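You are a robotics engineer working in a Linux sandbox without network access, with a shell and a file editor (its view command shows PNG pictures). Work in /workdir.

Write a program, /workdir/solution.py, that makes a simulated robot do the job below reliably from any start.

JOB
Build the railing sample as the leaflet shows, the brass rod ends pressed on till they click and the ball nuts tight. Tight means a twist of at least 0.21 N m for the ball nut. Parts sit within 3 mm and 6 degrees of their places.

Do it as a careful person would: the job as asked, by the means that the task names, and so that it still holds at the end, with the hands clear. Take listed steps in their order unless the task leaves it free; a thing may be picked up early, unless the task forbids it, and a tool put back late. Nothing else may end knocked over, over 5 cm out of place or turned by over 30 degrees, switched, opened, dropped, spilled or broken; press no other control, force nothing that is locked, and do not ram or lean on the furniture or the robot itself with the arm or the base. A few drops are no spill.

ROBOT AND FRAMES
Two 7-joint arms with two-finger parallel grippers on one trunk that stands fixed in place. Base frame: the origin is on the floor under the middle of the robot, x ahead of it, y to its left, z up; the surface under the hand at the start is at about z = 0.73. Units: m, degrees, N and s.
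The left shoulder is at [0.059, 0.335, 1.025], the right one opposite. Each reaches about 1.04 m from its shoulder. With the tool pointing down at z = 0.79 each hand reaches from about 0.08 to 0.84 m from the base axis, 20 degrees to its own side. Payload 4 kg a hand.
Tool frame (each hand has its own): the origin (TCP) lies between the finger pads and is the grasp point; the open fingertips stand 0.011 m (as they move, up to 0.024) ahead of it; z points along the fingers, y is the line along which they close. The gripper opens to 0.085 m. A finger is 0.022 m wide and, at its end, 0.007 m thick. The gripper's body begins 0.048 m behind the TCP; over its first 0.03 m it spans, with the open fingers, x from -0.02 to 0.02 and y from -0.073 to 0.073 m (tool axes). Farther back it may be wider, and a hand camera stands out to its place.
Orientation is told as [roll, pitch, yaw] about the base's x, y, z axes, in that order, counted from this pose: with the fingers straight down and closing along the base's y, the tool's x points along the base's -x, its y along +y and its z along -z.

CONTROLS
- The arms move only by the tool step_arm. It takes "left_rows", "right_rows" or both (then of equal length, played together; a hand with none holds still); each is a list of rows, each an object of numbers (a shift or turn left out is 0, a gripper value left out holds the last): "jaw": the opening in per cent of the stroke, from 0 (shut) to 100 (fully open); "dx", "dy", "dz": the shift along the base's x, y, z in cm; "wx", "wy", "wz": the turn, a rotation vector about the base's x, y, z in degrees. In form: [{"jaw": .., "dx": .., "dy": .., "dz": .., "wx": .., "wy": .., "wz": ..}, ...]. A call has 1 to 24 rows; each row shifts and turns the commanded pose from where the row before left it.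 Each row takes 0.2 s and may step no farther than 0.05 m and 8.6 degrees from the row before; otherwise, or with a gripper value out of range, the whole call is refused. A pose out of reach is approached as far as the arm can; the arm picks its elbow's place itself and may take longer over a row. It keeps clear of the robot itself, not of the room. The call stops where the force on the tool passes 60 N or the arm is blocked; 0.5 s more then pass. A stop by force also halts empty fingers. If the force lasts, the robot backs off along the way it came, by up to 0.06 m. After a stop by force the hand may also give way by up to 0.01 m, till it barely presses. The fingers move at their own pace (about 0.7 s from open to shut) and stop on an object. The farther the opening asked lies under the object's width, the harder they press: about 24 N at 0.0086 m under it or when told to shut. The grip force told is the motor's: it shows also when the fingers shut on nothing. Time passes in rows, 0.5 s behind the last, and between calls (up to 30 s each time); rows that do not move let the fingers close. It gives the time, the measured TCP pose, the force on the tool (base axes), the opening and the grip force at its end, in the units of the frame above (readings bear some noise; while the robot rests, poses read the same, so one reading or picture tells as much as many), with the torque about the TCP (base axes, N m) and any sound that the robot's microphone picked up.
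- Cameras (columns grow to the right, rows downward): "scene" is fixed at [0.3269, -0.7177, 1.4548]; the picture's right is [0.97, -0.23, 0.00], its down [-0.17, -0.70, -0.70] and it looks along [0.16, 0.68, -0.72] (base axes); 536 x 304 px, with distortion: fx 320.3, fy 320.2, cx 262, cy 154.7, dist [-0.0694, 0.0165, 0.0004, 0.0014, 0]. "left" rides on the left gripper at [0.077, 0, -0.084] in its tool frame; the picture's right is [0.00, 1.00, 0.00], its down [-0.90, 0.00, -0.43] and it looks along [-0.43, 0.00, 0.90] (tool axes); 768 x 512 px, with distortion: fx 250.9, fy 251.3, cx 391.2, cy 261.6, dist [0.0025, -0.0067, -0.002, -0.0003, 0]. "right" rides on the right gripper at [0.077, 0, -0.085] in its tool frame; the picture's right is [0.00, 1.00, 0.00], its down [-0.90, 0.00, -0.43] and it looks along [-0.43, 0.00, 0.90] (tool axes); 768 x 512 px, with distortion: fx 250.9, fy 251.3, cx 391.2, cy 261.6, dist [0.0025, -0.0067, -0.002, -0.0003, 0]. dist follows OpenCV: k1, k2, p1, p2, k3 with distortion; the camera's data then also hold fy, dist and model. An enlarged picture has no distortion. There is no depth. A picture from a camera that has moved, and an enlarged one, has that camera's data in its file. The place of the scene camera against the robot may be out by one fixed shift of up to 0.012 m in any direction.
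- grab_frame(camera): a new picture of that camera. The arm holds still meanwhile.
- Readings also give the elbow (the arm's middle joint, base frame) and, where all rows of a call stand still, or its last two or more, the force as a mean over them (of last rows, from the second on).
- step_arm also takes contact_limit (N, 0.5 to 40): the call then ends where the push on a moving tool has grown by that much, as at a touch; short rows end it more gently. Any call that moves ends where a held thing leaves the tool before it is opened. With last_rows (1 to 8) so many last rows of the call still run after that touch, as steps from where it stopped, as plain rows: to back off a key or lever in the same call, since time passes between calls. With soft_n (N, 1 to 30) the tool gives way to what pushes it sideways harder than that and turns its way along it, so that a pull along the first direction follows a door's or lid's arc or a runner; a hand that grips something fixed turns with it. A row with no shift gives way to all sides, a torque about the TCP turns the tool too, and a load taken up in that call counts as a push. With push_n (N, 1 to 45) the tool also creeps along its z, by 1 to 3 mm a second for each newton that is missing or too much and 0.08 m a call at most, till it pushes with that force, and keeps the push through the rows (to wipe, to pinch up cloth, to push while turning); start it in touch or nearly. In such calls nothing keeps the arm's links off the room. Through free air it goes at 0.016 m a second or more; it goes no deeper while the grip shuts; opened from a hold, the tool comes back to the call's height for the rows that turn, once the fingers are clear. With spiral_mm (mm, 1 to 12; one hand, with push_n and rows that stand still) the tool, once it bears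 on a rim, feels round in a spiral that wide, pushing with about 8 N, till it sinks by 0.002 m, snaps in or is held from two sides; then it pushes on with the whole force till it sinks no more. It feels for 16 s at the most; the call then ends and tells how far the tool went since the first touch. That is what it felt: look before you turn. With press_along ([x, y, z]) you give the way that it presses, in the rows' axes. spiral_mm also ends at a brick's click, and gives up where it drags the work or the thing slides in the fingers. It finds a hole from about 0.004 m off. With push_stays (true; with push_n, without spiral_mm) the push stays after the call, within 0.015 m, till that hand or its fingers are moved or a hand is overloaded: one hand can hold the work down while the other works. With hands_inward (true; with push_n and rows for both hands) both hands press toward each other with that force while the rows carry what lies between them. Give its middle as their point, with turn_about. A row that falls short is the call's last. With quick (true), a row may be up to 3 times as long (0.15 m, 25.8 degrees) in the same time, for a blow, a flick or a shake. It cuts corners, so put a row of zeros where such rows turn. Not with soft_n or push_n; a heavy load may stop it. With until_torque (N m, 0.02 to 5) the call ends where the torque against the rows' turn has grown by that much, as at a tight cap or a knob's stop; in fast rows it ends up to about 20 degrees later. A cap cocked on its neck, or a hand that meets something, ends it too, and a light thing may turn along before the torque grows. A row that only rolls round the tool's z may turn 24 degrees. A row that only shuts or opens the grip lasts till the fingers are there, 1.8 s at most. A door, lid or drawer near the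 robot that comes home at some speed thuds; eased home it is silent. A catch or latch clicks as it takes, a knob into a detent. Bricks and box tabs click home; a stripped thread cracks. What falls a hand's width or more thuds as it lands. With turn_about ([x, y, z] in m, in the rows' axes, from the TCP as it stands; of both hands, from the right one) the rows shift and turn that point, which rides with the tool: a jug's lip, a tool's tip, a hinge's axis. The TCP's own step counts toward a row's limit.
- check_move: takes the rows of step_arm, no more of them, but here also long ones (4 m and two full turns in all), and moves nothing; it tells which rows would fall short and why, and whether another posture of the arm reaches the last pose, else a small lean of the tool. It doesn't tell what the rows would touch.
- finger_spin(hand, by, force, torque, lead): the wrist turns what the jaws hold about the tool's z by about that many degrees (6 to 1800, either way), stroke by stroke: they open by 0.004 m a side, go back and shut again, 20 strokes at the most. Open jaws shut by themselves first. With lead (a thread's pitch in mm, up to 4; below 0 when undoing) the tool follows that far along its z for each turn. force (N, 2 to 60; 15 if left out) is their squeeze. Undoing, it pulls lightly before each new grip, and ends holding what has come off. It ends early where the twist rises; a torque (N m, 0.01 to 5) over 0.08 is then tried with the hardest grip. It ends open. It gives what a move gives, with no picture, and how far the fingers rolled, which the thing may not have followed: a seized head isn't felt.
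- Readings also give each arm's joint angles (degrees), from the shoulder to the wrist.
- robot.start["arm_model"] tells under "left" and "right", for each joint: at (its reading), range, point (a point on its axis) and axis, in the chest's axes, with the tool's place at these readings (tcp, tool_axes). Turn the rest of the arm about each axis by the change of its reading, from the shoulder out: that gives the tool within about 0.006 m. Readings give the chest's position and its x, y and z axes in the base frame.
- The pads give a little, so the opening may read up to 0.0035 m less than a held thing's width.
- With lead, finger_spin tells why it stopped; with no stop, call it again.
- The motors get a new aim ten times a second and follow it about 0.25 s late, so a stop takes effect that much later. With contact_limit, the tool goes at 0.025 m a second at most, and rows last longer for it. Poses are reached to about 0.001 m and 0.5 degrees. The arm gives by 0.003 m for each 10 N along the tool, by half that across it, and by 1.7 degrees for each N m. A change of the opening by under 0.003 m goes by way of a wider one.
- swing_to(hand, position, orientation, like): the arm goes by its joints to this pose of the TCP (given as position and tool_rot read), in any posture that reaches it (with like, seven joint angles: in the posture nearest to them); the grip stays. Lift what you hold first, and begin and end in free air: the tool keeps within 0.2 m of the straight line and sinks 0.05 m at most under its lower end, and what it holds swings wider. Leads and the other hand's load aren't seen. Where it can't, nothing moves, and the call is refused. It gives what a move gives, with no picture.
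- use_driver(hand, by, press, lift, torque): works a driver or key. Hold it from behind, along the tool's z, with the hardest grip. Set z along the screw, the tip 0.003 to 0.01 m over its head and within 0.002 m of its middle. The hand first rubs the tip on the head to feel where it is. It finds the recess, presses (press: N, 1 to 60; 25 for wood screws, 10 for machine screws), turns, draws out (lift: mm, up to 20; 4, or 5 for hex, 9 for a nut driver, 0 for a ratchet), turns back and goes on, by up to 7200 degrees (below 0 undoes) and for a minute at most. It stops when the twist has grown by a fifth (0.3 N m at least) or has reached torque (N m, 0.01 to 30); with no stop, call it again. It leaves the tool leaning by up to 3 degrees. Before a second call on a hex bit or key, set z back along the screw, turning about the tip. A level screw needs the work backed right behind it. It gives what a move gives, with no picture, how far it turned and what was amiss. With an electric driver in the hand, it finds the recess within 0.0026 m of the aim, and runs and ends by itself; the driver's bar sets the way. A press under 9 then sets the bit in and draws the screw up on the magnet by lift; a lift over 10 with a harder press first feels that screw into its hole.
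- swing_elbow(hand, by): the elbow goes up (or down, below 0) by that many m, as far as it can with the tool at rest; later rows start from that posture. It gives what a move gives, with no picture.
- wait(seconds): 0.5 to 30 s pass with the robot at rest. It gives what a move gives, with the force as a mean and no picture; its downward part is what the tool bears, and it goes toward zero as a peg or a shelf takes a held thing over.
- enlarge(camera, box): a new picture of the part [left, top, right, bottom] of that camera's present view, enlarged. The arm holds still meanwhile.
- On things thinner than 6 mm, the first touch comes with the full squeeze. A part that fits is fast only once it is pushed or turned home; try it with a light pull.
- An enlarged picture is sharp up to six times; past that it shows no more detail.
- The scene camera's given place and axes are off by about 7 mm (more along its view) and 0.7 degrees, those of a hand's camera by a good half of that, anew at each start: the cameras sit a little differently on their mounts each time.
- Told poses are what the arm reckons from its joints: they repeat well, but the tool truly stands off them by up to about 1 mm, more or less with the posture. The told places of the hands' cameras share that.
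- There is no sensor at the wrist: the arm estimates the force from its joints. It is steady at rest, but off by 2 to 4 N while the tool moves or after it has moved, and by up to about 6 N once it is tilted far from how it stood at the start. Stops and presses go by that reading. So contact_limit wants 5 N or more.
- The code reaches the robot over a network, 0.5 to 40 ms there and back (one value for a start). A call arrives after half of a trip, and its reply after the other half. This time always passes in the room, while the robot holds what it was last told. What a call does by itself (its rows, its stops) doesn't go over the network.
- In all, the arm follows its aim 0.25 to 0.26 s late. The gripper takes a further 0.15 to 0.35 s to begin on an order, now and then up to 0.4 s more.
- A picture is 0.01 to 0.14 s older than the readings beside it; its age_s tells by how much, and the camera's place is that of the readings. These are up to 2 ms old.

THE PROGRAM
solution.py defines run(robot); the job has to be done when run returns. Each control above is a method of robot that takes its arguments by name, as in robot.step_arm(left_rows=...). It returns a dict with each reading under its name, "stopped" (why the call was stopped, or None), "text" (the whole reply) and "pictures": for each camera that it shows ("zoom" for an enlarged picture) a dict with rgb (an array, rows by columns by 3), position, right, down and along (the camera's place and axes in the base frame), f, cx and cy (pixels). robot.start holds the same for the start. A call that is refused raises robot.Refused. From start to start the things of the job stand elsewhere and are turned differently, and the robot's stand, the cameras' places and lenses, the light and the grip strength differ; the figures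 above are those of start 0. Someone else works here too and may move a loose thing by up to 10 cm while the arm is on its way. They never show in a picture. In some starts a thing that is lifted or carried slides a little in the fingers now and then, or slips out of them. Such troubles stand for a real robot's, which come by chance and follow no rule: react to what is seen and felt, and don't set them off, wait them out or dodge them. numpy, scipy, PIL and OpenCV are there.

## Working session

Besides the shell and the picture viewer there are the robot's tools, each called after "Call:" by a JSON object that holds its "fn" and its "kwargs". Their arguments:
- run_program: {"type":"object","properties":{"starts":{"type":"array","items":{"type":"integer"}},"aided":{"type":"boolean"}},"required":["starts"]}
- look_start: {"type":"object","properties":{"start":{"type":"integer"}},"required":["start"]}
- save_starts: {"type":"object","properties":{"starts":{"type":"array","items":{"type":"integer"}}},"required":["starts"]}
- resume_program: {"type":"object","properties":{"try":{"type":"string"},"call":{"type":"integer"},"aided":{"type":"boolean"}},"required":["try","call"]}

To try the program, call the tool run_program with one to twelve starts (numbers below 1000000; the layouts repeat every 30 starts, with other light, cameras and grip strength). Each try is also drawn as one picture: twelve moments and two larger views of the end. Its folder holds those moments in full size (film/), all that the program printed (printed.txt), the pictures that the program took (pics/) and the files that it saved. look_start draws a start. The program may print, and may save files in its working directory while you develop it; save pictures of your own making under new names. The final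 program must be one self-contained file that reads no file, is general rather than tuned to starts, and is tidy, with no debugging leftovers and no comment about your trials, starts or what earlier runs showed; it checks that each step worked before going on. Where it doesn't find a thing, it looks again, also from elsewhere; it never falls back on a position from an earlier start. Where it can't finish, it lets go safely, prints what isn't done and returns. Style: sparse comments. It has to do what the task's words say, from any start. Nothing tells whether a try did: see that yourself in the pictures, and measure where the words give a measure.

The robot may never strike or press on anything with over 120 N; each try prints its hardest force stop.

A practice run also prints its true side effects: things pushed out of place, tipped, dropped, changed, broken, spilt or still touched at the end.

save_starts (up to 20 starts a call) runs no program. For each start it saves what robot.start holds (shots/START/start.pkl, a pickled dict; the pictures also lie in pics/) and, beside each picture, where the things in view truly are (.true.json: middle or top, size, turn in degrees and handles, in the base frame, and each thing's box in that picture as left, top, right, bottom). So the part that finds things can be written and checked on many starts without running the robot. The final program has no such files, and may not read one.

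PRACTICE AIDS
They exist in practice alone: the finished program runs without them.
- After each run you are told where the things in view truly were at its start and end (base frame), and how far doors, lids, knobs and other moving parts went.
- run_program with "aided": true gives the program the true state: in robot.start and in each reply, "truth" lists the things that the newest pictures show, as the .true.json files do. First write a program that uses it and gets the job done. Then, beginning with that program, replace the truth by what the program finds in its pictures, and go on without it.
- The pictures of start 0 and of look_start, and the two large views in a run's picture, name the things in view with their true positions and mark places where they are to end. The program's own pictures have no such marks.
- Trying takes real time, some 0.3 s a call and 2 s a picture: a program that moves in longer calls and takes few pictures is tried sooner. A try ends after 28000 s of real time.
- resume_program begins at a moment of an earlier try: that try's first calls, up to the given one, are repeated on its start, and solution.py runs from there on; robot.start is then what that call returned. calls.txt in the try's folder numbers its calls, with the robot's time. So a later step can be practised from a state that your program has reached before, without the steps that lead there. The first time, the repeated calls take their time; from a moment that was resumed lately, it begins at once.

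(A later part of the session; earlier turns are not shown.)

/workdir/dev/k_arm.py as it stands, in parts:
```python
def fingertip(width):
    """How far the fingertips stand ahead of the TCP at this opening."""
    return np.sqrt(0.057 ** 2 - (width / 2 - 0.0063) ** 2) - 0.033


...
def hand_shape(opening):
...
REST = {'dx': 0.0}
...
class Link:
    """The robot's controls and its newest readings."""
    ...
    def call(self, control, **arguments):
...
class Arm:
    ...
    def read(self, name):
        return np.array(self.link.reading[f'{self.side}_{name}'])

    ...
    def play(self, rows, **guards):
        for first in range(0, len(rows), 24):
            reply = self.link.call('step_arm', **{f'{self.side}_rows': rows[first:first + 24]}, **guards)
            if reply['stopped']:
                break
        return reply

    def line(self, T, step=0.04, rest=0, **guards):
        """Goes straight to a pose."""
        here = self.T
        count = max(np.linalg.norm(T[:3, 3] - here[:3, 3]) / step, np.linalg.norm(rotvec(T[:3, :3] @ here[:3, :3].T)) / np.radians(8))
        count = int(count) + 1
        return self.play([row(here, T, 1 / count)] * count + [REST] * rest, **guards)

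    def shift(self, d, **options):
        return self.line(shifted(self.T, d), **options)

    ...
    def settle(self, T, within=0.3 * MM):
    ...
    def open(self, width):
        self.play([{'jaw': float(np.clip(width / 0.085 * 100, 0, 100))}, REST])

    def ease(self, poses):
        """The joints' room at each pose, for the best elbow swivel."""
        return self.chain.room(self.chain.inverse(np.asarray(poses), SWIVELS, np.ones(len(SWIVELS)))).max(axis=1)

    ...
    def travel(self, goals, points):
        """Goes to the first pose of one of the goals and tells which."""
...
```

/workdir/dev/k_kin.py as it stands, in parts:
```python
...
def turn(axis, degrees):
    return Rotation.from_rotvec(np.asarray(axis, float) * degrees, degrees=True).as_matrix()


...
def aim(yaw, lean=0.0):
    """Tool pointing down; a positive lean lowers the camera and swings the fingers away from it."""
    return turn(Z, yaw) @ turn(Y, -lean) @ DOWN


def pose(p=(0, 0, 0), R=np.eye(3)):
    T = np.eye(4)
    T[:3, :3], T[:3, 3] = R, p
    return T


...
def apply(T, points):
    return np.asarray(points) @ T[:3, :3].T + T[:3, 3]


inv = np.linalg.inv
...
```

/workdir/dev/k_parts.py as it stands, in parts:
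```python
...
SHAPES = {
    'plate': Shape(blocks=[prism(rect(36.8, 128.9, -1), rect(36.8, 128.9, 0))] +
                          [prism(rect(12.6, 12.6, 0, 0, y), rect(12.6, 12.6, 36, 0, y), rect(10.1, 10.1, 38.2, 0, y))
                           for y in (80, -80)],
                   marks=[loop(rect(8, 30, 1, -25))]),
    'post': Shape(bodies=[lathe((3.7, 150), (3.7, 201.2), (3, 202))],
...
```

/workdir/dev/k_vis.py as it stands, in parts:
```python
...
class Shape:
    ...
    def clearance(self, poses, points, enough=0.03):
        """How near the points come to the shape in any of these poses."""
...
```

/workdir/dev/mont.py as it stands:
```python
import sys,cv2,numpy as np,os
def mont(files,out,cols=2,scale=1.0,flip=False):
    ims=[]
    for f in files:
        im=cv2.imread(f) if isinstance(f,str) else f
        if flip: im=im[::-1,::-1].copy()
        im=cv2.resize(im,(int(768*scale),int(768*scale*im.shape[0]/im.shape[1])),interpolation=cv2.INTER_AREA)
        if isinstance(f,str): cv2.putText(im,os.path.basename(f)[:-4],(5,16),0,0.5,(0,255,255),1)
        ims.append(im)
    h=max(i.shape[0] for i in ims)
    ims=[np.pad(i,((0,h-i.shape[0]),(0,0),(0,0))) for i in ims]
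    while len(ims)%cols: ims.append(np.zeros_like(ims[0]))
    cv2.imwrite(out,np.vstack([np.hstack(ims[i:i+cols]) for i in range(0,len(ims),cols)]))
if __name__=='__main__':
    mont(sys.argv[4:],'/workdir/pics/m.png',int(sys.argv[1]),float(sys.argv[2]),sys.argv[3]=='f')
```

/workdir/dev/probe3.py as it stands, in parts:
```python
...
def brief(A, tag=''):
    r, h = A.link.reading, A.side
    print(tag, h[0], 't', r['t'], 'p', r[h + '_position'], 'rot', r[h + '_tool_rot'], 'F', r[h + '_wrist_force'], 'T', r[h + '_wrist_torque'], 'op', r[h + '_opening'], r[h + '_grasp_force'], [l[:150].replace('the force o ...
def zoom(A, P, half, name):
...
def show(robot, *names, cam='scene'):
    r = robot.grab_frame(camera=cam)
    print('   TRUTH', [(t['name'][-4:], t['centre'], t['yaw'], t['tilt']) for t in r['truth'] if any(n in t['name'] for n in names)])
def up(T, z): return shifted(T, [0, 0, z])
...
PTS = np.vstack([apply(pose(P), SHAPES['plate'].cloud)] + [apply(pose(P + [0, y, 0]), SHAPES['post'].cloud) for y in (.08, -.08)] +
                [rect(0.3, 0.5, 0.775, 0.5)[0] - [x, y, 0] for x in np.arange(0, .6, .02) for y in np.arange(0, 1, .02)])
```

Call:
{"fn": "resume_program", "kwargs": {"try": "016_start1", "call": 160, "aided": true}}

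```text
start 1: the program ran to its end; ended at 316 s after 78 calls; force stops 0; side effects: none; picture: runs/017_start1/film.png
truly, at the start (base frame, m): square post middle [0.539, -0.325, 0.843], turned 37.0 degrees; square cover middle [0.614, 0.278, 0.749], turned -64.0 degrees; brass neck middle [0.608, -0.025, 0.749], turned -26.0 degrees; stepped washer middle [0.483, -0.14, 0.754], turned -90.0 degrees; square post middle [0.395, -0.261, 0.843], turned -6.0 degrees; square cover middle [0.638, 0.397, 0.749], turned 100.0 degrees; brass neck middle [0.664, 0.098, 0.749], turned 0.0 degrees; stepped washer middle [0.483, -0.21, 0.754], turned -90.0 degrees; handrail middle [0.357, 0.047, 0.752], turned 99.0 degrees; cross rod middle [0.407, 0.348, 0.759], turned 0.0 degrees; cross rod middle [0.467, 0.348, 0.759], turned 0.0 degrees; cross rod middle [0.527, 0.348, 0.759], turned 0.0 degrees; ball nut middle [0.695, 0.027, 0.763], turned -59.0 degrees; ball nut middle [0.663, -0.056, 0.763], turned -116.0 degrees; brass rod end middle [0.365, -0.311, 0.752], turned -109.0 degrees; brass rod end middle [0.69, -0.17, 0.752], turned -77.0 degrees
truly, at the end (base frame, m): square post middle [0.528, -0.02, 0.855], turned 90.0 degrees; square cover middle [0.528, 0.14, 0.761], turned -90.0 degrees; brass neck middle [0.608, -0.025, 0.749], turned -26.0 degrees; stepped washer middle [0.483, -0.14, 0.754], turned -90.0 degrees; square post middle [0.529, 0.14, 0.855], turned -90.0 degrees; square cover middle [0.528, -0.019, 0.761], turned 90.0 degrees; brass neck middle [0.664, 0.098, 0.749], turned 0.0 degrees; stepped washer middle [0.483, -0.21, 0.754], turned -90.0 degrees; handrail middle [0.357, 0.047, 0.752], turned 99.0 degrees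; cross rod middle [0.407, 0.348, 0.759], turned 0.0 degrees; cross rod middle [0.529, 0.058, 0.841], turned 0.0 degrees; cross rod middle [0.528, 0.06, 0.808], turned 0.0 degrees; ball nut middle [0.695, 0.027, 0.763], turned -59.0 degrees; ball nut middle [0.663, -0.056, 0.763], turned -116.0 degrees; brass rod end middle [0.529, -0.046, 0.841], turned 0.0 degrees; brass rod end middle [0.566, -0.135, 0.752], turned -157.0 degrees
04, -0.01] op 0.0201 25.8 []
[ 60.20016804   0.24142652 -90.05796816]
   TRUTH [(' rod', [0.407, 0.348, 0.759], 0.0, 90), (' rod', [0.529, 0.058, 0.841], 0.0, 90), (' rod', [0.528, 0.059, 0.808], 0.0, 90), (' end', [0.529, -0.046, 0.841], 0.0, 90), (' end', [0.53, -0.065, 0.811], 180.0, 90), (' end', [0.337, -0.157, 0.752], 100.0, 0)]
back l t 299.9 p [0.5283, 0.1784, 0.8234] rot [0.0, -19.7, -90.0] F [-0.2, 2.6, 0.4] T [0.0, 0.09, -0.05] op 0.0 15.7 ["stopped in row 6 (left hand): the force on the tool changed by as much as was asked; the commanded pose now lies on the row's line, as far along as th"]
touch r t 302.7 p [0.5305, -0.0685, 0.817] rot [-0.4, 60.1, -90.5] F [-0.1, -0.4, -1.8] T [0.01, 0.06, 0.12] op 0.0201 25.0 ["stopped in row 11 (right hand): the force on the tool changed by as much as was asked; the commanded pose now lies on the row's line, as far along as "]
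   TRUTH [('post', [0.528, -0.02, 0.855], 90.0, 0), ('post', [0.528, 0.14, 0.855], -90.0, 0), (' rod', [0.407, 0.348, 0.759], 0.0, 90), (' rod', [0.529, 0.058, 0.841], 0.0, 90), (' rod', [0.529, 0.061, 0.808], 0.0, 90), (' end', [0.529, -0.046, 0.841], 0.0, 90), (' end', [0.531, -0.052, 0.81], 180.0, 90), (' end', [0.337, -0.157, 0.752], 100.0, 0)]
0.1817 -0.0685 [-1.6, 2.6, 0.4] [-0.5, -2.9, -2.7] []
0.1817 -0.0684 [-2.5, 4.9, 1.3] [0.7, -4.2, -2.7] []
0.1817 -0.0684 [-2.0, 6.4, 0.9] [1.1, -5.3, -2.1] []
0.1816 -0.0684 [-2.2, 8.2, 1.3] [0.9, -5.1, -2.3] []
0.1818 -0.0681 [-3.4, 9.5, 1.6] [0.6, -8.6, -2.6] []
0.1817 -0.0681 [-2.2, 9.2, 1.3] [0.3, -8.6, -2.5] []
0.1817 -0.0677 [-2.9, 10.8, 1.6] [0.6, -10.3, -3.2] []
0.1816 -0.0672 [-2.6, 12.8, 1.4] [-1.0, -11.9, -1.3] []
   TRUTH [('post', [0.528, -0.02, 0.855], 90.0, 0), ('post', [0.529, 0.14, 0.855], -90.0, 0), (' rod', [0.407, 0.348, 0.759], 0.0, 90), (' rod', [0.529, 0.058, 0.841], 0.0, 90), (' rod', [0.529, 0.061, 0.808], 0.0, 90), (' end', [0.529, -0.046, 0.841], 0.0, 90), (' end', [0.532, -0.052, 0.811], -175.0, 85), (' end', [0.337, -0.157, 0.752], 100.0, 0)]
eased r t 313.0 p [0.5296, -0.069, 0.8171] rot [-0.8, 60.2, -90.6] F [1.0, 0.6, -2.6] T [0.2, 0.19, 0.29] op 0.0201 25.4 []
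   TRUTH [('post', [0.528, -0.02, 0.855], 90.0, 0), ('post', [0.529, 0.14, 0.855], -90.0, 0), (' rod', [0.407, 0.348, 0.759], 0.0, 90), (' rod', [0.529, 0.058, 0.841], 0.0, 90), (' rod', [0.528, 0.06, 0.808], 0.0, 90), (' end', [0.529, -0.046, 0.841], 0.0, 90), (' end', [0.566, -0.135, 0.752], -157.0, 104), (' end', [0.337, -0.157, 0.752], 100.0, 0)]
```

```bash
cd /workdir; cut -c1-300 runs/017_start1/printed.txt | head -22; cd dev; python3 mont.py 3 0.66 f $(ls -tr ../runs/017_start1/*.png | grep -v film)
```

```text
[ 42.  40.  33.  21.   6.  -9. -19. -13.   2.  17.  30.  39.]
grip r t 245.6 p [0.3715, -0.3105, 0.7689] rot [0.1, -30.0, 179.8] F [0.0, 0.0, -2.4] T [0.04, 0.05, -0.06] op 0.0201 26.2 []
[ 5.99998489e+01  3.68342328e-07 -9.01732048e+01]
   TRUTH [(' rod', [0.407, 0.348, 0.759], 0.0, 90), (' rod', [0.529, 0.058, 0.841], 0.0, 90), (' rod', [0.528, 0.058, 0.808], 0.0, 90), (' end', [0.529, -0.066, 0.842], 0.0, 90), (' end', [0.337, -0.157, 0.752], 100.0, 0)]
back l t 258.8 p [0.5286, 0.1782, 0.8569] rot [-0.3, -20.0, -90.0] F [-1.5, 3.0, -0.1] T [-0.19, 0.0, 0.23] op 0.0 16.1 ["stopped in row 6 (left hand): the force on the tool changed by as much as was asked; the commanded pose now lies on the row's line, as far along as th"]
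touch r t 261.5 p [0.5287, -0.0636, 0.848] rot [-0.1, 60.2, -90.2] F [0.5, -2.3, -4.5] T [0.18, 0.04, 0.22] op 0.0201 25.8 []
   TRUTH [('post', [0.528, -0.02, 0.855], 90.0, 0), ('post', [0.528, 0.14, 0.855], -90.0, 0), (' rod', [0.407, 0.348, 0.759], 0.0, 90), (' rod', [0.529, 0.058, 0.841], 0.0, 90), (' rod', [0.528, 0.059, 0.808], 0.0, 90), (' end', [0.529, -0.047, 0.842], 0.0, 90), (' end', [0.337, -0.157, 0.752], 100.
0.1787 -0.0627 [-1.7, 6.1, -0.3] [0.1, -4.9, -5.2] ['heard: snap']
0.1789 -0.0624 [-1.5, 6.8, -0.3] [-0.8, -6.2, -5.1] []
0.1788 -0.0624 [-1.1, 8.3, 0.4] [-0.2, -7.5, -4.3] []
0.1788 -0.0624 [-1.4, 9.9, 0.5] [0.0, -8.9, -2.7] []
0.1787 -0.0624 [-1.5, 11.8, 0.2] [0.2, -10.8, -4.1] []
0.1787 -0.0623 [-2.2, 13.1, 0.7] [-1.0, -12.9, -1.7] []
0.1787 -0.0619 [-2.3, 14.4, 1.1] [-2.1, -13.8, -2.3] []
0.1786 -0.0615 [-2.8, 15.4, 1.4] [-2.0, -13.4, -1.6] []
   TRUTH [('post', [0.529, -0.02, 0.855], 90.0, 1), ('post', [0.529, 0.14, 0.855], -90.0, 0), (' rod', [0.407, 0.348, 0.759], 0.0, 90), (' rod', [0.53, 0.058, 0.841], 0.0, 90), (' rod', [0.528, 0.059, 0.808], 0.0, 90), (' end', [0.53, -0.046, 0.841], 0.0, 90), (' end', [0.337, -0.157, 0.752], 100.0,
eased r t 271.8 p [0.5288, -0.0625, 0.8481] rot [0.0, 60.4, -90.2] F [-1.9, 1.6, -4.3] T [0.35, -0.02, -0.15] op 0.0201 25.6 []
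   TRUTH [('post', [0.528, -0.02, 0.855], 90.0, 0), ('post', [0.528, 0.14, 0.855], -90.0, 0), (' rod', [0.407, 0.348, 0.759], 0.0, 90), (' rod', [0.529, 0.058, 0.841], 0.0, 90), (' rod', [0.528, 0.059, 0.808], 0.0, 90), (' end', [0.529, -0.046, 0.841], 0.0, 90), (' end', [0.337, -0.157, 0.752], 100.
[-90. -90. -90.  18.  51.  52.  46.  28.  19.  48.  18. -90.]
grip r t 286.2 p [0.6842, -0.1659, 0.7687] rot [-0.1, -29.8, -30.2] F [1.0, -0.1, -2.2] T [0.0, -0.04, -0.01] op 0.0201 25.8 []
[ 60.20016804   0.24142652 -90.05796816]
   TRUTH [(' rod', [0.407, 0.348, 0.759], 0.0, 90), (' rod', [0.529, 0.058, 0.841], 0.0, 90), (' rod', [0.528, 0.059, 0.808], 0.0, 90), (' end', [0.529, -0.046, 0.841], 0.0, 90), (' end', [0.53, -0.065, 0.811], 180.0, 90), (' end', [0.337, -0.157, 0.752], 100.0, 0)]
```

View /workdir/pics/m.png

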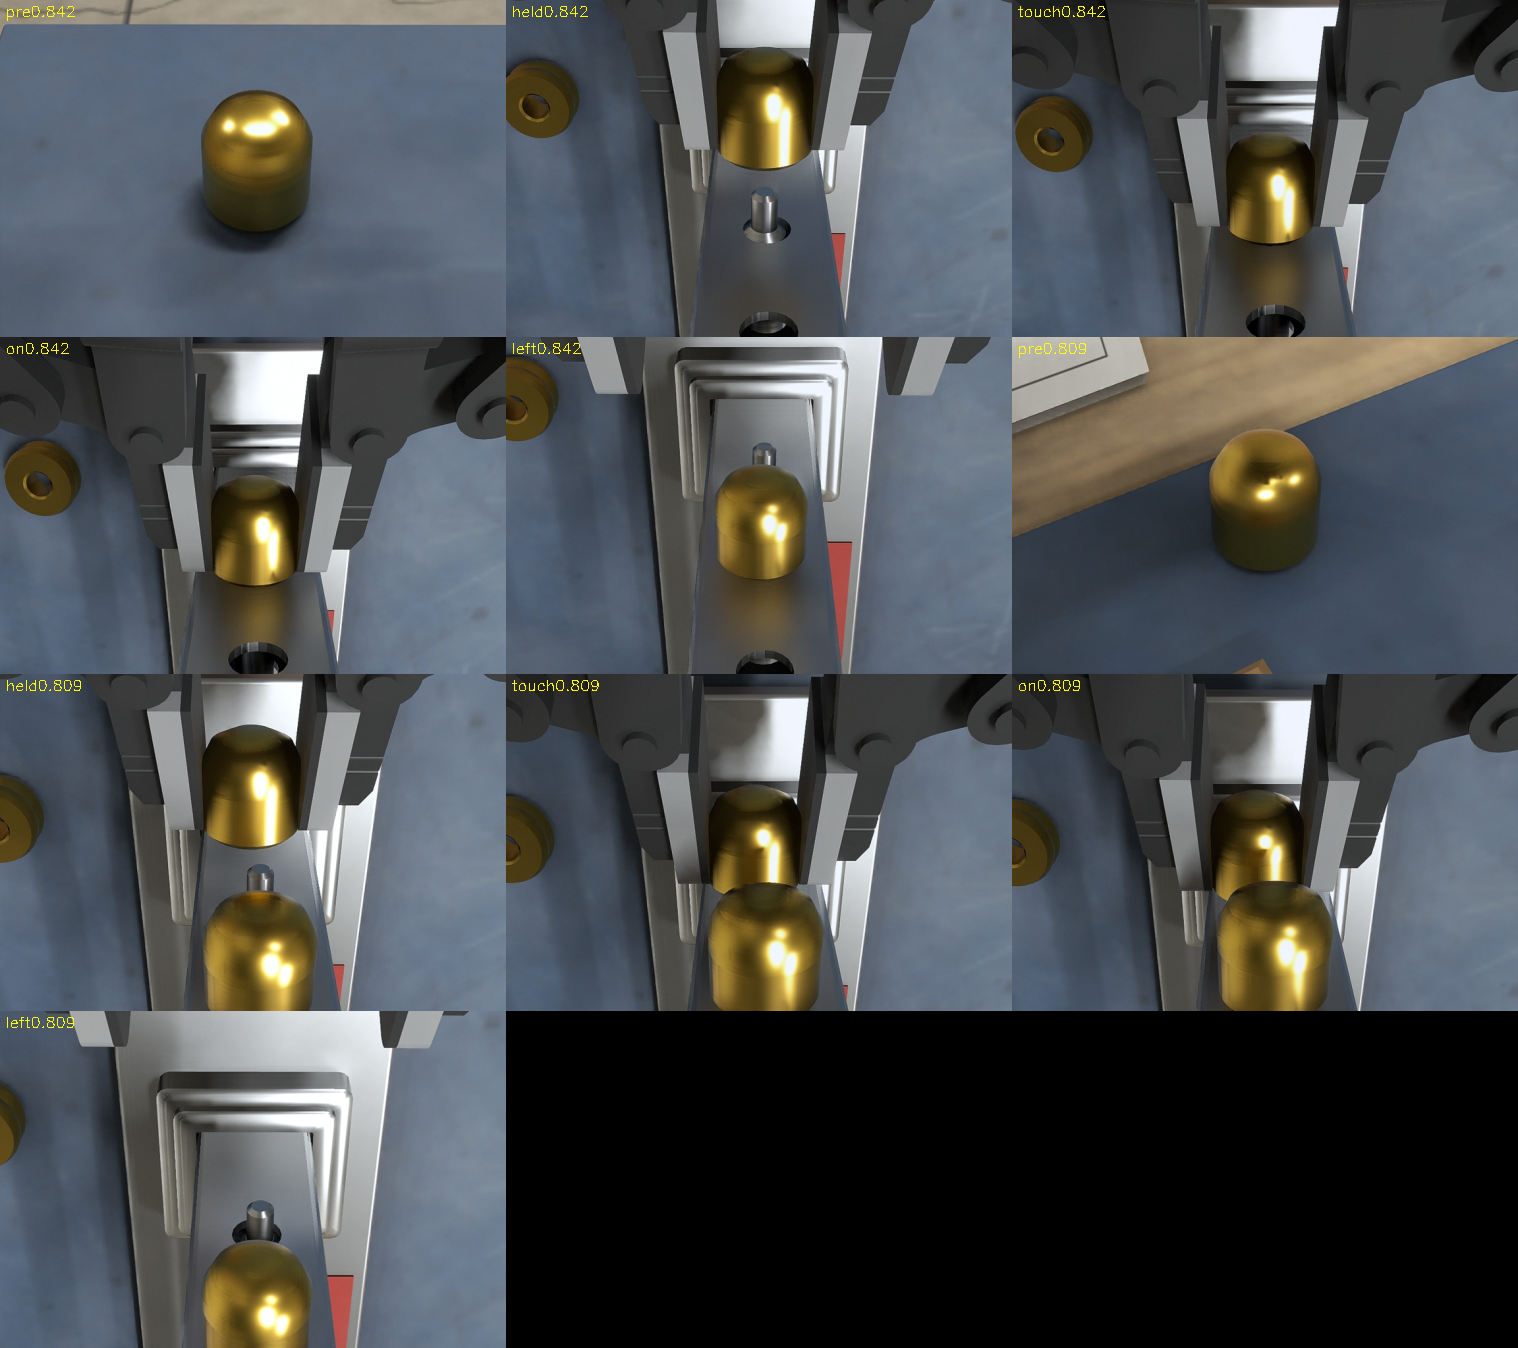

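```bash
cd /workdir/dev; tail -1 ../runs/017_start1/calls.txt
cat > p12.py <<'E'
def run(robot):
    link = Link(robot); L, R = Arm(link, 'left'), Arm(link, 'right')
    parts = dict(n0=('neck', .608, -.025, .742, 0), n1=('neck', .664, .098, .742, 0), rail=('rail', .3578, .047, .742, 99), w0=('washer', .483, -.14, .75, 0), w1=('washer', .483, -.21, .75, 0),
                 b0=('nut', .663, -.056, .742, 0), b1=('nut', .695, .027, .742, 0))
    parts = {k: (v[0], pose(v[1:4], turn(Z, v[4]))) for k, v in parts.items()}
    base = PTS[PTS[:, 2] != 0.775]
    def pts(skip=None): return np.vstack([base] + [apply(T, SHAPES[k].cloud) for n, (k, T) in parts.items() if n != skip] + [np.c_[np.mgrid[.2:.8:.02, -.5:.5:.02].reshape(2, -1).T, np.full(1550, .735)][:1500]] if False else [base] + [apply(T, SHAPES[k].cloud) for n, (k, T) in parts.items() if n != skip])
    def park(A): A.travel([[pose([0.3, A.chain.outward * 0.55, 1.08], aim(A.chain.outward * 90))]], PTS)
    park(L)
    for name, w, lift, dest, err in (('n0', .026, .001, [0, -.08, .150], [.001, 0]), ('n1', .026, .001, [0, .08, .150], [0, .0018]), ('rail', .04, .002, [0, 0, .1646], [.0008, 0]), ('w0', .036, .0, [0, -.08, .1846], [0, 0]),
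                                     ('w1', .036, .0, [0, .08, .1846], [.0015, 0]), ('b0', .034, .014, [0, -.08, .1942], [0, 0])):
        kind, T = parts[name]; A = R
        yaws = [99, 279] if kind == 'rail' else range(0, 360, 30)
        Gs = [pose(T[:3, 3] + [0, 0, lift + fingertip(w)], aim(y)) for y in yaws]
        if name == 'n1': Gs = [pose(T[:3, 3] + [0, 0, lift] - aim(y, 15) @ [0.011, 0, fingertip(w)] - turn(Z, y) @ [.008, 0, 0], aim(y, 15)) for y in yaws]
        ok = [hand_shape(int(w * 1000 + 16)).clearance([G, up(G, .04)], pts(name)) > .006 and A.ease([G, up(G, .07)]).min() > 10 for G in Gs]
        Gs = [G for G, o in zip(Gs, ok) if o]; print(name, len(Gs))
        A.open(w + .016); G = Gs[A.travel([[up(G, .07), G] for G in Gs], pts())]
        A.settle(up(G, .03)); A.line(G, step=0.005, contact_limit=8); A.open(0); brief(A, 'grip')
        grip = inv(A.T) @ T; A.held = NS(shape=SHAPES[kind], grip=grip); A.shift([0, 0, .06])
        Ds = [pose(P + dest + np.r_[err, 0], turn(Z, y)) @ inv(grip) for y in ([90, 270] if kind == 'rail' else range(0, 360, 45))]
        h = .2020 - dest[2]
        D = Ds[A.travel([[up(D, h + .02), D] for D in Ds], pts(name))]
        A.settle(up(D, h + .004)); zoom(A, P + [0, dest[1], .2], 0.04 if kind != 'rail' else .1, 'over' + name)
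        A.line(up(D, -.003), step=0.004, contact_limit=8); brief(A, f'down, left {A.T[2, 3] - D[2, 3]:.4f}')
        if kind == 'nut':
            show(robot, 'nut', 'washer')
            for k in range(3):
                r = link.call('finger_spin', hand=A.side, by=1440, force=15, torque=0.3, lead=1.25); brief(A, 'spin'); print([l for l in r['text'].split('\n') if not l.startswith(('left', 'right', 'chest', 't:', 'stops so'))]); show(robot, 'nut')
                if r['stopped']: break
            zoom(A, P + [0, dest[1], .2], 0.04, 'on' + name)
            return
        if A.T[2, 3] - D[2, 3] > .003:
            A.play([REST] * 2, push_n=8, spiral_mm=3, press_along=[0, 0, -1]); brief(A, f'spiral, left {A.T[2, 3] - D[2, 3]:.4f}')
        A.open(w + .016); A.held = None; A.shift([0, 0, h + .03]); parts[name] = (kind, D @ grip)
E
cat k_kin.py k_vis.py k_parts.py k_arm.py probe3.py p12.py > ../solution.py
```

```text
238 316.1 s enlarge
```

Call:
{"fn": "resume_program", "kwargs": {"try": "017_start1", "call": 238, "aided": true}}

```text
start 1: the program ran to its end; ended at 663 s after 104 calls; force stops 0; side effects: none; picture: runs/018_start1/film.png
truly, at the start (base frame, m): square post middle [0.539, -0.325, 0.843], turned 37.0 degrees; square cover middle [0.614, 0.278, 0.749], turned -64.0 degrees; brass neck middle [0.608, -0.025, 0.749], turned -26.0 degrees; stepped washer middle [0.483, -0.14, 0.754], turned -90.0 degrees; square post middle [0.395, -0.261, 0.843], turned -6.0 degrees; square cover middle [0.638, 0.397, 0.749], turned 100.0 degrees; brass neck middle [0.664, 0.098, 0.749], turned 0.0 degrees; stepped washer middle [0.483, -0.21, 0.754], turned -90.0 degrees; handrail middle [0.357, 0.047, 0.752], turned 99.0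 degrees; cross rod middle [0.407, 0.348, 0.759], turned 0.0 degrees; cross rod middle [0.467, 0.348, 0.759], turned 0.0 degrees; cross rod middle [0.527, 0.348, 0.759], turned 0.0 degrees; ball nut middle [0.695, 0.027, 0.763], turned -59.0 degrees; ball nut middle [0.663, -0.056, 0.763], turned -116.0 degrees; brass rod end middle [0.365, -0.311, 0.752], turned -109.0 degrees; brass rod end middle [0.69, -0.17, 0.752], turned -77.0 degrees
truly, at the end (base frame, m): square post middle [0.529, -0.02, 0.855], turned 90.0 degrees; square cover middle [0.528, 0.14, 0.761], turned -90.0 degrees; brass neck middle [0.529, -0.02, 0.911], turned -26.0 degrees; stepped washer middle [0.529, -0.02, 0.942], turned -91.0 degrees; square post middle [0.529, 0.14, 0.855], turned -90.0 degrees; square cover middle [0.528, -0.019, 0.761], turned 90.0 degrees; brass neck middle [0.528, 0.14, 0.911], turned 0.0 degrees; stepped washer middle [0.528, 0.14, 0.942], turned -45.0 degrees; handrail middle [0.528, 0.059, 0.928], turned 91.0 degrees; cross rod middle [0.407, 0.348, 0.759], turned 0.0 degrees; cross rod middle [0.529, 0.058, 0.841], turned 0.0 degrees; cross rod middle [0.528, 0.06, 0.808], turned 0.0 degrees; ball nut middle [0.695, 0.027, 0.763], turned -59.0 degrees; ball nut middle [0.529, -0.02, 0.968], turned -140.0 degrees; brass rod end middle [0.529, -0.046, 0.841], turned 0.0 degrees; brass rod end middle [0.566, -0.135, 0.752], turned -157.0 degrees
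ght hand): it sank and bears again, or is held from two sides; the commanded pose is now the measured one']
rail 2
grip r t 395.0 p [0.3578, 0.0467, 0.7666] rot [-0.1, -0.1, 98.8] F [1.0, 0.8, -1.3] T [-0.05, 0.25, 0.14] op 0.0401 25.5 []
down, left -0.0005 r t 404.6 p [0.5284, 0.0602, 0.9427] rot [-0.2, -0.1, 89.5] F [-0.4, 0.9, 0.9] T [-0.04, -0.07, -0.03] op 0.0401 26.1 []
w0 9
grip r t 417.9 p [0.4825, -0.14, 0.7728] rot [0.1, -0.3, 119.8] F [0.3, 0.6, -2.5] T [-0.09, 0.12, -0.02] op 0.0357 25.5 []
down, left -0.0005 r t 426.8 p [0.5289, -0.0206, 0.9609] rot [0.0, -0.4, 119.8] F [-0.4, 0.6, 3.2] T [-0.17, -0.06, 0.02] op 0.0357 25.3 []
w1 12
grip r t 439.5 p [0.4831, -0.2095, 0.7739] rot [0.0, 0.1, 150.0] F [0.3, 0.8, -1.8] T [-0.05, 0.04, 0.02] op 0.0357 25.4 []
down, left -0.0006 r t 449.6 p [0.5297, 0.1405, 0.9619] rot [0.0, 0.5, -165.0] F [-1.3, 2.0, 1.7] T [-0.26, -0.17, -0.01] op 0.0357 25.8 []
b0 12
grip r t 462.8 p [0.6636, -0.0557, 0.779] rot [-0.1, 0.1, -179.9] F [-0.7, -2.9, 0.2] T [0.65, -0.15, 0.01] op 0.0333 25.7 []
down, left 0.0065 r t 471.1 p [0.5291, -0.0199, 0.9917] rot [-0.1, 0.2, -179.9] F [-0.9, -0.4, -1.3] T [0.15, 0.0, -0.07] op 0.0333 25.4 ["stopped in row 4 (right hand): the force on the tool changed by as much as was asked; the commanded pose now lies on the row's line, as far along as t"]
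   TRUTH [('sher', [0.529, -0.02, 0.942], -91.0, 0), (' nut', [0.695, 0.027, 0.763], -59.0, 0), (' nut', [0.529, -0.02, 0.976], -116.0, 0)]
spin r t 535.8 p [0.5279, -0.0195, 0.9898] rot [0.5, 0.6, 39.4] F [-1.4, 0.0, -2.4] T [-0.16, -0.08, -0.15] op 0.049 0.1 ['fingers rolled: 860.0', 'strokes: 6']
['fingers rolled: 860.0', 'strokes: 6']
   TRUTH [(' nut', [0.695, 0.027, 0.763], -59.0, 0), (' nut', [0.529, -0.02, 0.973], 104.0, 0)]
spin r t 596.5 p [0.5283, -0.0202, 0.9882] rot [0.0, 0.1, 39.3] F [1.2, 0.1, -2.4] T [0.22, 0.24, -0.18] op 0.049 0.1 ['fingers rolled: 720.0', 'strokes: 5']
['fingers rolled: 720.0', 'strokes: 5']
   TRUTH [(' nut', [0.695, 0.027, 0.763], -59.0, 0), (' nut', [0.528, -0.02, 0.97], 105.0, 0)]
spin r t 663.1 p [0.5283, -0.0202, 0.9865] rot [-0.4, -0.9, -154.8] F [0.7, -1.2, -3.5] T [0.17, 0.32, -0.19] op 0.049 0.1 ['fingers rolled: 605.0', 'strokes: 6', 'stopped: the twist at the wrist rose to the torque asked for']
['fingers rolled: 605.0', 'strokes: 6', 'stopped: the twist at the wrist rose to the torque asked for']
   TRUTH [(' nut', [0.695, 0.027, 0.763], -59.0, 0), (' nut', [0.529, -0.02, 0.968], -140.0, 0)]
```

```bash
cd /workdir; cut -c1-260 runs/018_start1/printed.txt | head -24; cd dev; python3 mont.py 3 0.66 f $(ls -tr ../runs/018_start1/*.png | grep -v film)
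```

```text
n0 2
grip r t 335.4 p [0.6084, -0.0249, 0.7674] rot [-0.5, 0.3, 150.2] F [1.9, 0.7, 0.3] T [0.11, 0.16, -0.26] op 0.0252 26.0 []
down, left -0.0002 r t 345.2 p [0.5299, -0.02, 0.9292] rot [-0.7, 0.5, 150.2] F [-2.9, 1.4, 2.5] T [-0.34, -0.06, 0.08] op 0.0252 25.4 []
n1 3
grip r t 359.4 p [0.6623, 0.0948, 0.7683] rot [0.0, -15.1, 59.9] F [0.4, -0.1, -2.3] T [0.12, -0.16, -0.15] op 0.0252 25.5 []
down, left 0.0507 r t 367.7 p [0.5265, 0.1395, 0.981] rot [0.0, -15.1, 59.9] F [-2.3, -0.3, -3.1] T [0.24, -0.39, -0.2] op 0.0252 25.0 ["stopped in row 5 (right hand): the force on the tool changed by as much as was asked; the commanded pose now lies on the ro
spiral, left -0.0003 r t 382.5 p [0.5247, 0.1346, 0.93] rot [-0.3, -16.9, 59.4] F [0.0, 0.4, -2.0] T [0.33, -0.12, -0.15] op 0.0252 25.3 ['the right tool went since the first touch: [-0.0018, -0.004, -0.0014]', 'stopped in row 2 (right hand): it sank and bears
rail 2
grip r t 395.0 p [0.3578, 0.0467, 0.7666] rot [-0.1, -0.1, 98.8] F [1.0, 0.8, -1.3] T [-0.05, 0.25, 0.14] op 0.0401 25.5 []
down, left -0.0005 r t 404.6 p [0.5284, 0.0602, 0.9427] rot [-0.2, -0.1, 89.5] F [-0.4, 0.9, 0.9] T [-0.04, -0.07, -0.03] op 0.0401 26.1 []
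w0 9
grip r t 417.9 p [0.4825, -0.14, 0.7728] rot [0.1, -0.3, 119.8] F [0.3, 0.6, -2.5] T [-0.09, 0.12, -0.02] op 0.0357 25.5 []
down, left -0.0005 r t 426.8 p [0.5289, -0.0206, 0.9609] rot [0.0, -0.4, 119.8] F [-0.4, 0.6, 3.2] T [-0.17, -0.06, 0.02] op 0.0357 25.3 []
w1 12
grip r t 439.5 p [0.4831, -0.2095, 0.7739] rot [0.0, 0.1, 150.0] F [0.3, 0.8, -1.8] T [-0.05, 0.04, 0.02] op 0.0357 25.4 []
down, left -0.0006 r t 449.6 p [0.5297, 0.1405, 0.9619] rot [0.0, 0.5, -165.0] F [-1.3, 2.0, 1.7] T [-0.26, -0.17, -0.01] op 0.0357 25.8 []
b0 12
grip r t 462.8 p [0.6636, -0.0557, 0.779] rot [-0.1, 0.1, -179.9] F [-0.7, -2.9, 0.2] T [0.65, -0.15, 0.01] op 0.0333 25.7 []
down, left 0.0065 r t 471.1 p [0.5291, -0.0199, 0.9917] rot [-0.1, 0.2, -179.9] F [-0.9, -0.4, -1.3] T [0.15, 0.0, -0.07] op 0.0333 25.4 ["stopped in row 4 (right hand): the force on the tool changed by as much as was asked; the commanded pose now lies on the 
   TRUTH [('sher', [0.529, -0.02, 0.942], -91.0, 0), (' nut', [0.695, 0.027, 0.763], -59.0, 0), (' nut', [0.529, -0.02, 0.976], -116.0, 0)]
spin r t 535.8 p [0.5279, -0.0195, 0.9898] rot [0.5, 0.6, 39.4] F [-1.4, 0.0, -2.4] T [-0.16, -0.08, -0.15] op 0.049 0.1 ['fingers rolled: 860.0', 'strokes: 6']
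['fingers rolled: 860.0', 'strokes: 6']
   TRUTH [(' nut', [0.695, 0.027, 0.763], -59.0, 0), (' nut', [0.529, -0.02, 0.973], 104.0, 0)]
spin r t 596.5 p [0.5283, -0.0202, 0.9882] rot [0.0, 0.1, 39.3] F [1.2, 0.1, -2.4] T [0.22, 0.24, -0.18] op 0.049 0.1 ['fingers rolled: 720.0', 'strokes: 5']
```

View /workdir/pics/m.png

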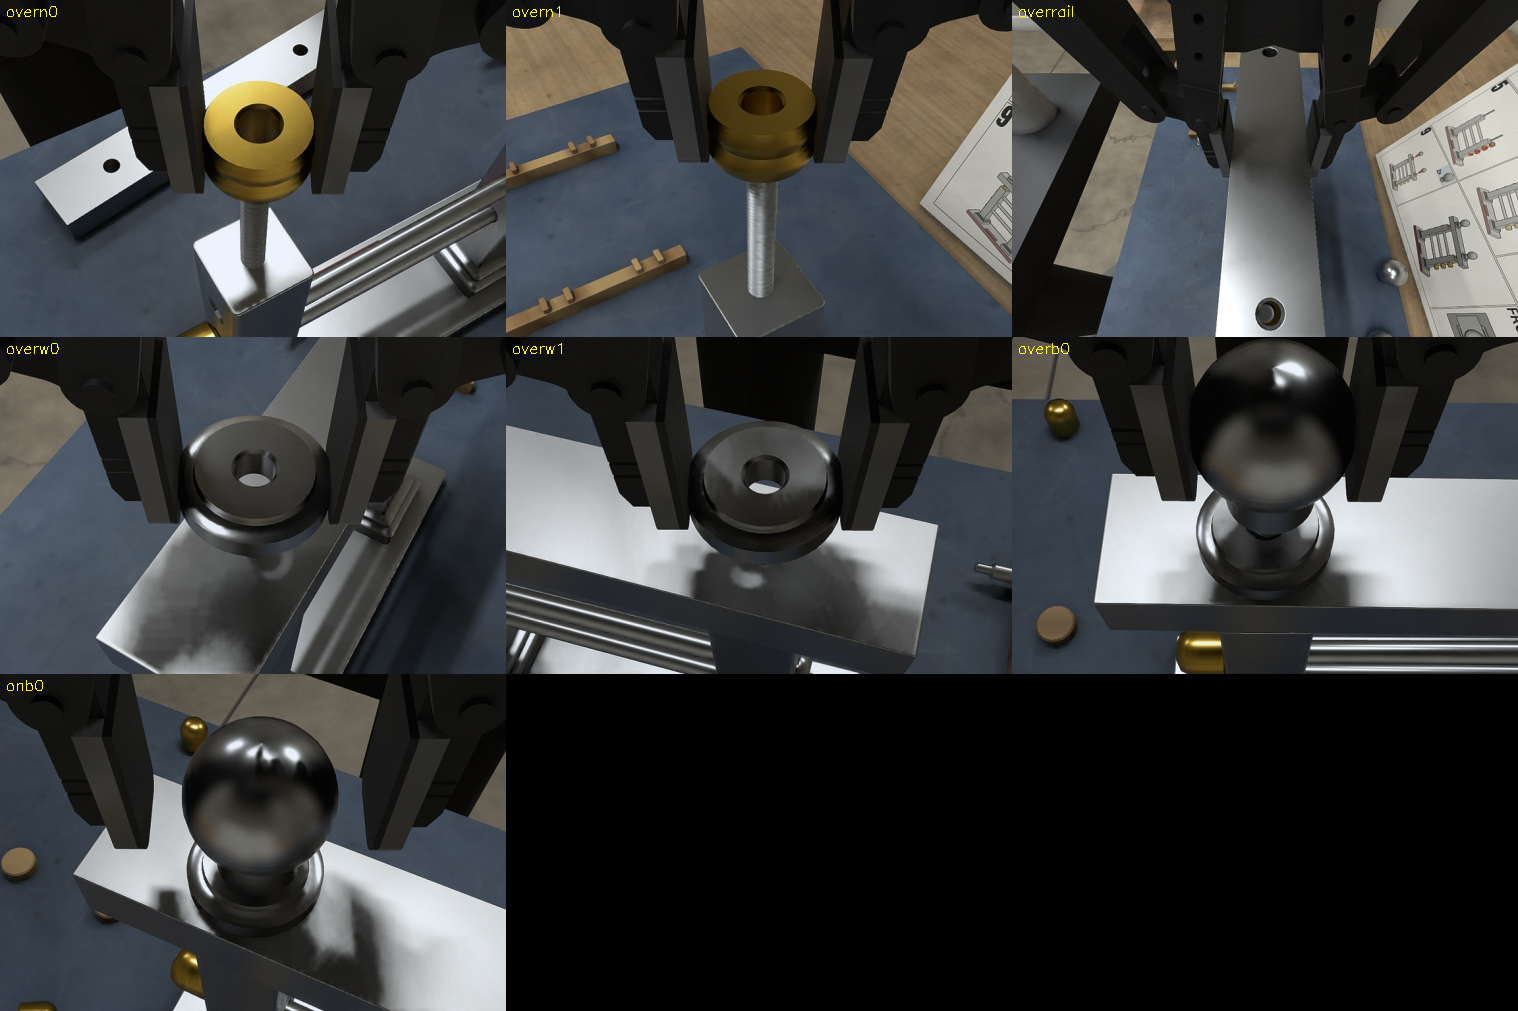

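```bash
cd /workdir/dev; tail -1 ../runs/018_start1/calls.txt
cat > p13.py <<'E'
def run(robot):
    link = Link(robot); L, R = Arm(link, 'left'), Arm(link, 'right')
    def yaw():
        return [t['yaw'] for t in robot.grab_frame(camera='scene')['truth'] if t['name'] == 'ball nut' and t['centre'][2] > .9]
    R.open(0); R.play([REST] * 3); print(R.read('wrist_torque'), yaw(), R.read('tool_rot'))
    out = []
    for k in range(26):
        r = R.play([{'wz': -1.0 if k < 10 else -3.0}, REST, REST, REST]); out.append((float(R.read('tool_rot')[2]), float(R.read('wrist_torque')[2]), *yaw(), *[l for l in r['text'].split('\n') if 'heard' in l]))
    print(out)
E
cat k_kin.py k_vis.py k_parts.py k_arm.py probe3.py p13.py > ../solution.py
```

```text
342 663.2 s enlarge
```

Call:
{"fn": "resume_program", "kwargs": {"try": "018_start1", "call": 342, "aided": true}}

```text
start 1: the program ran to its end; ended at 521 s after 55 calls; force stops 0; side effects: none; picture: runs/019_start1/film.png
truly, at the start (base frame, m): square post middle [0.539, -0.325, 0.843], turned 37.0 degrees; square cover middle [0.614, 0.278, 0.749], turned -64.0 degrees; brass neck middle [0.608, -0.025, 0.749], turned -26.0 degrees; stepped washer middle [0.483, -0.14, 0.754], turned -90.0 degrees; square post middle [0.395, -0.261, 0.843], turned -6.0 degrees; square cover middle [0.638, 0.397, 0.749], turned 100.0 degrees; brass neck middle [0.664, 0.098, 0.749], turned 0.0 degrees; stepped washer middle [0.483, -0.21, 0.754], turned -90.0 degrees; handrail middle [0.357, 0.047, 0.752], turned 99.0 degrees; cross rod middle [0.407, 0.348, 0.759], turned 0.0 degrees; cross rod middle [0.467, 0.348, 0.759], turned 0.0 degrees; cross rod middle [0.527, 0.348, 0.759], turned 0.0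 degrees; ball nut middle [0.695, 0.027, 0.763], turned -59.0 degrees; ball nut middle [0.663, -0.056, 0.763], turned -116.0 degrees; brass rod end middle [0.365, -0.311, 0.752], turned -109.0 degrees; brass rod end middle [0.69, -0.17, 0.752], turned -77.0 degrees
truly, at the end (base frame, m): square post middle [0.528, -0.02, 0.855], turned 90.0 degrees; square cover middle [0.528, 0.14, 0.761], turned -90.0 degrees; stepped washer middle [0.528, -0.019, 0.942], turned -96.0 degrees; square post middle [0.528, 0.14, 0.855], turned -90.0 degrees; square cover middle [0.528, -0.019, 0.761], turned 90.0 degrees; brass neck middle [0.528, 0.141, 0.911], turned -1.0 degrees; handrail middle [0.528, 0.059, 0.928], turned 89.0 degrees; cross rod middle [0.407, 0.348, 0.759], turned 0.0 degrees; cross rod middle [0.529, 0.059, 0.841], turned 0.0 degrees; cross rod middle [0.528, 0.06, 0.808], turned 0.0 degrees; ball nut middle [0.695, 0.027, 0.763], turned -59.0 degrees; ball nut middle [0.664, -0.049, 0.763], turned -118.0 degrees; brass rod end middle [0.529, -0.045, 0.841], turned 0.0 degrees; brass rod end middle [0.566, -0.135, 0.752], turned -157.0 degrees; brass rod end middle [0.337, -0.157, 0.752], turned 100.0 degrees; sample base middle [0.528, 0.06, 0.767], turned -90.0 degrees
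[-0.05 -0.13 -0.2 ] [] [1.000e-01 1.500e+00 1.799e+02]
[(178.9, -0.1), (177.9, -0.2), (176.9, -0.31), (175.9, -0.2), (174.9, -0.17), (173.9, -0.2), (172.9, -0.23), (171.9, -0.26), (171.0, -0.25), (170.1, -0.22), (167.0, -0.24), (164.1, -0.26), (161.0, -0.18), (158.1, -0.1), (154.8, -0.12), (152.1, -0.2), (149.0, -0.23), (145.9, -0.19), (142.7, -0.15), (139.9, -0.11), (137.0, -0.09), (133.8, -0.09), (131.0, -0.13), (127.9, -0.1), (125.1, -0.07), (121.9, -0.14)]
```

```bash
cd /workdir; paste <(sed -n 305,345p runs/018_start1/calls.txt) <(sed -n 305,345p runs/019_start1/calls.txt); ls runs/019_start1/pics | head -20
```

```text
305 430.5 s step_arm	305 435.3 s step_arm
306 433.4 s step_arm	306 438.3 s step_arm
307 434.4 s step_arm	307 439.2 s step_arm
308 435.3 s step_arm	308 440.1 s step_arm
309 436.2 s step_arm	309 441.1 s step_arm
310 438.0 s step_arm	310 442.8 s step_arm
311 439.5 s step_arm	311 444.7 s step_arm
312 440.4 s step_arm	312 445.6 s step_arm
313 444.8 s step_arm	313 449.9 s step_arm
314 445.7 s step_arm	314 450.9 s step_arm
315 446.6 s step_arm	315 451.8 s step_arm
316 447.6 s step_arm	316 452.8 s step_arm
317 447.6 s enlarge	317 452.8 s enlarge
318 449.6 s step_arm	318 454.5 s step_arm
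319 450.9 s step_arm	319 455.8 s step_arm
320 451.9 s step_arm	320 456.8 s step_arm
321 453.5 s step_arm	321 458.4 s step_arm
322 456.7 s step_arm	322 461.6 s step_arm
323 457.8 s step_arm	323 462.7 s step_arm
324 458.8 s step_arm	324 463.7 s step_arm
325 459.7 s step_arm	325 464.6 s step_arm
326 461.4 s step_arm	326 466.4 s step_arm
327 462.8 s step_arm	327 468.1 s step_arm
328 463.7 s step_arm	328 469.1 s step_arm
329 466.7 s step_arm	329 472.1 s step_arm
330 467.7 s step_arm	330 473.0 s step_arm
331 468.6 s step_arm	331 474.0 s step_arm
332 469.6 s step_arm	332 474.9 s step_arm
333 469.6 s enlarge	333 474.9 s enlarge
334 471.1 s step_arm	334 476.3 s step_arm
335 471.1 s grab_frame	335 476.4 s grab_frame
336 535.8 s finger_spin	336 478.4 s finger_spin
337 535.9 s grab_frame	337 478.4 s grab_frame
338 596.5 s finger_spin	338 480.5 s finger_spin
339 596.6 s grab_frame	339 480.5 s grab_frame
340 663.1 s finger_spin	340 482.6 s finger_spin
341 663.2 s grab_frame	341 482.6 s grab_frame
342 663.2 s enlarge	342 482.7 s enlarge
	343 483.6 s step_arm
	344 484.8 s step_arm
	345 484.8 s grab_frame
395_zoom.json
395_zoom.png
398_scene.json
398_scene.png
400_scene.json
400_scene.png
402_scene.json
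402_scene.png
404_scene.json
404_scene.png
406_scene.json
406_scene.png
408_scene.json
408_scene.png
410_scene.json
410_scene.png
412_scene.json
412_scene.png
414_scene.json
414_scene.png
```

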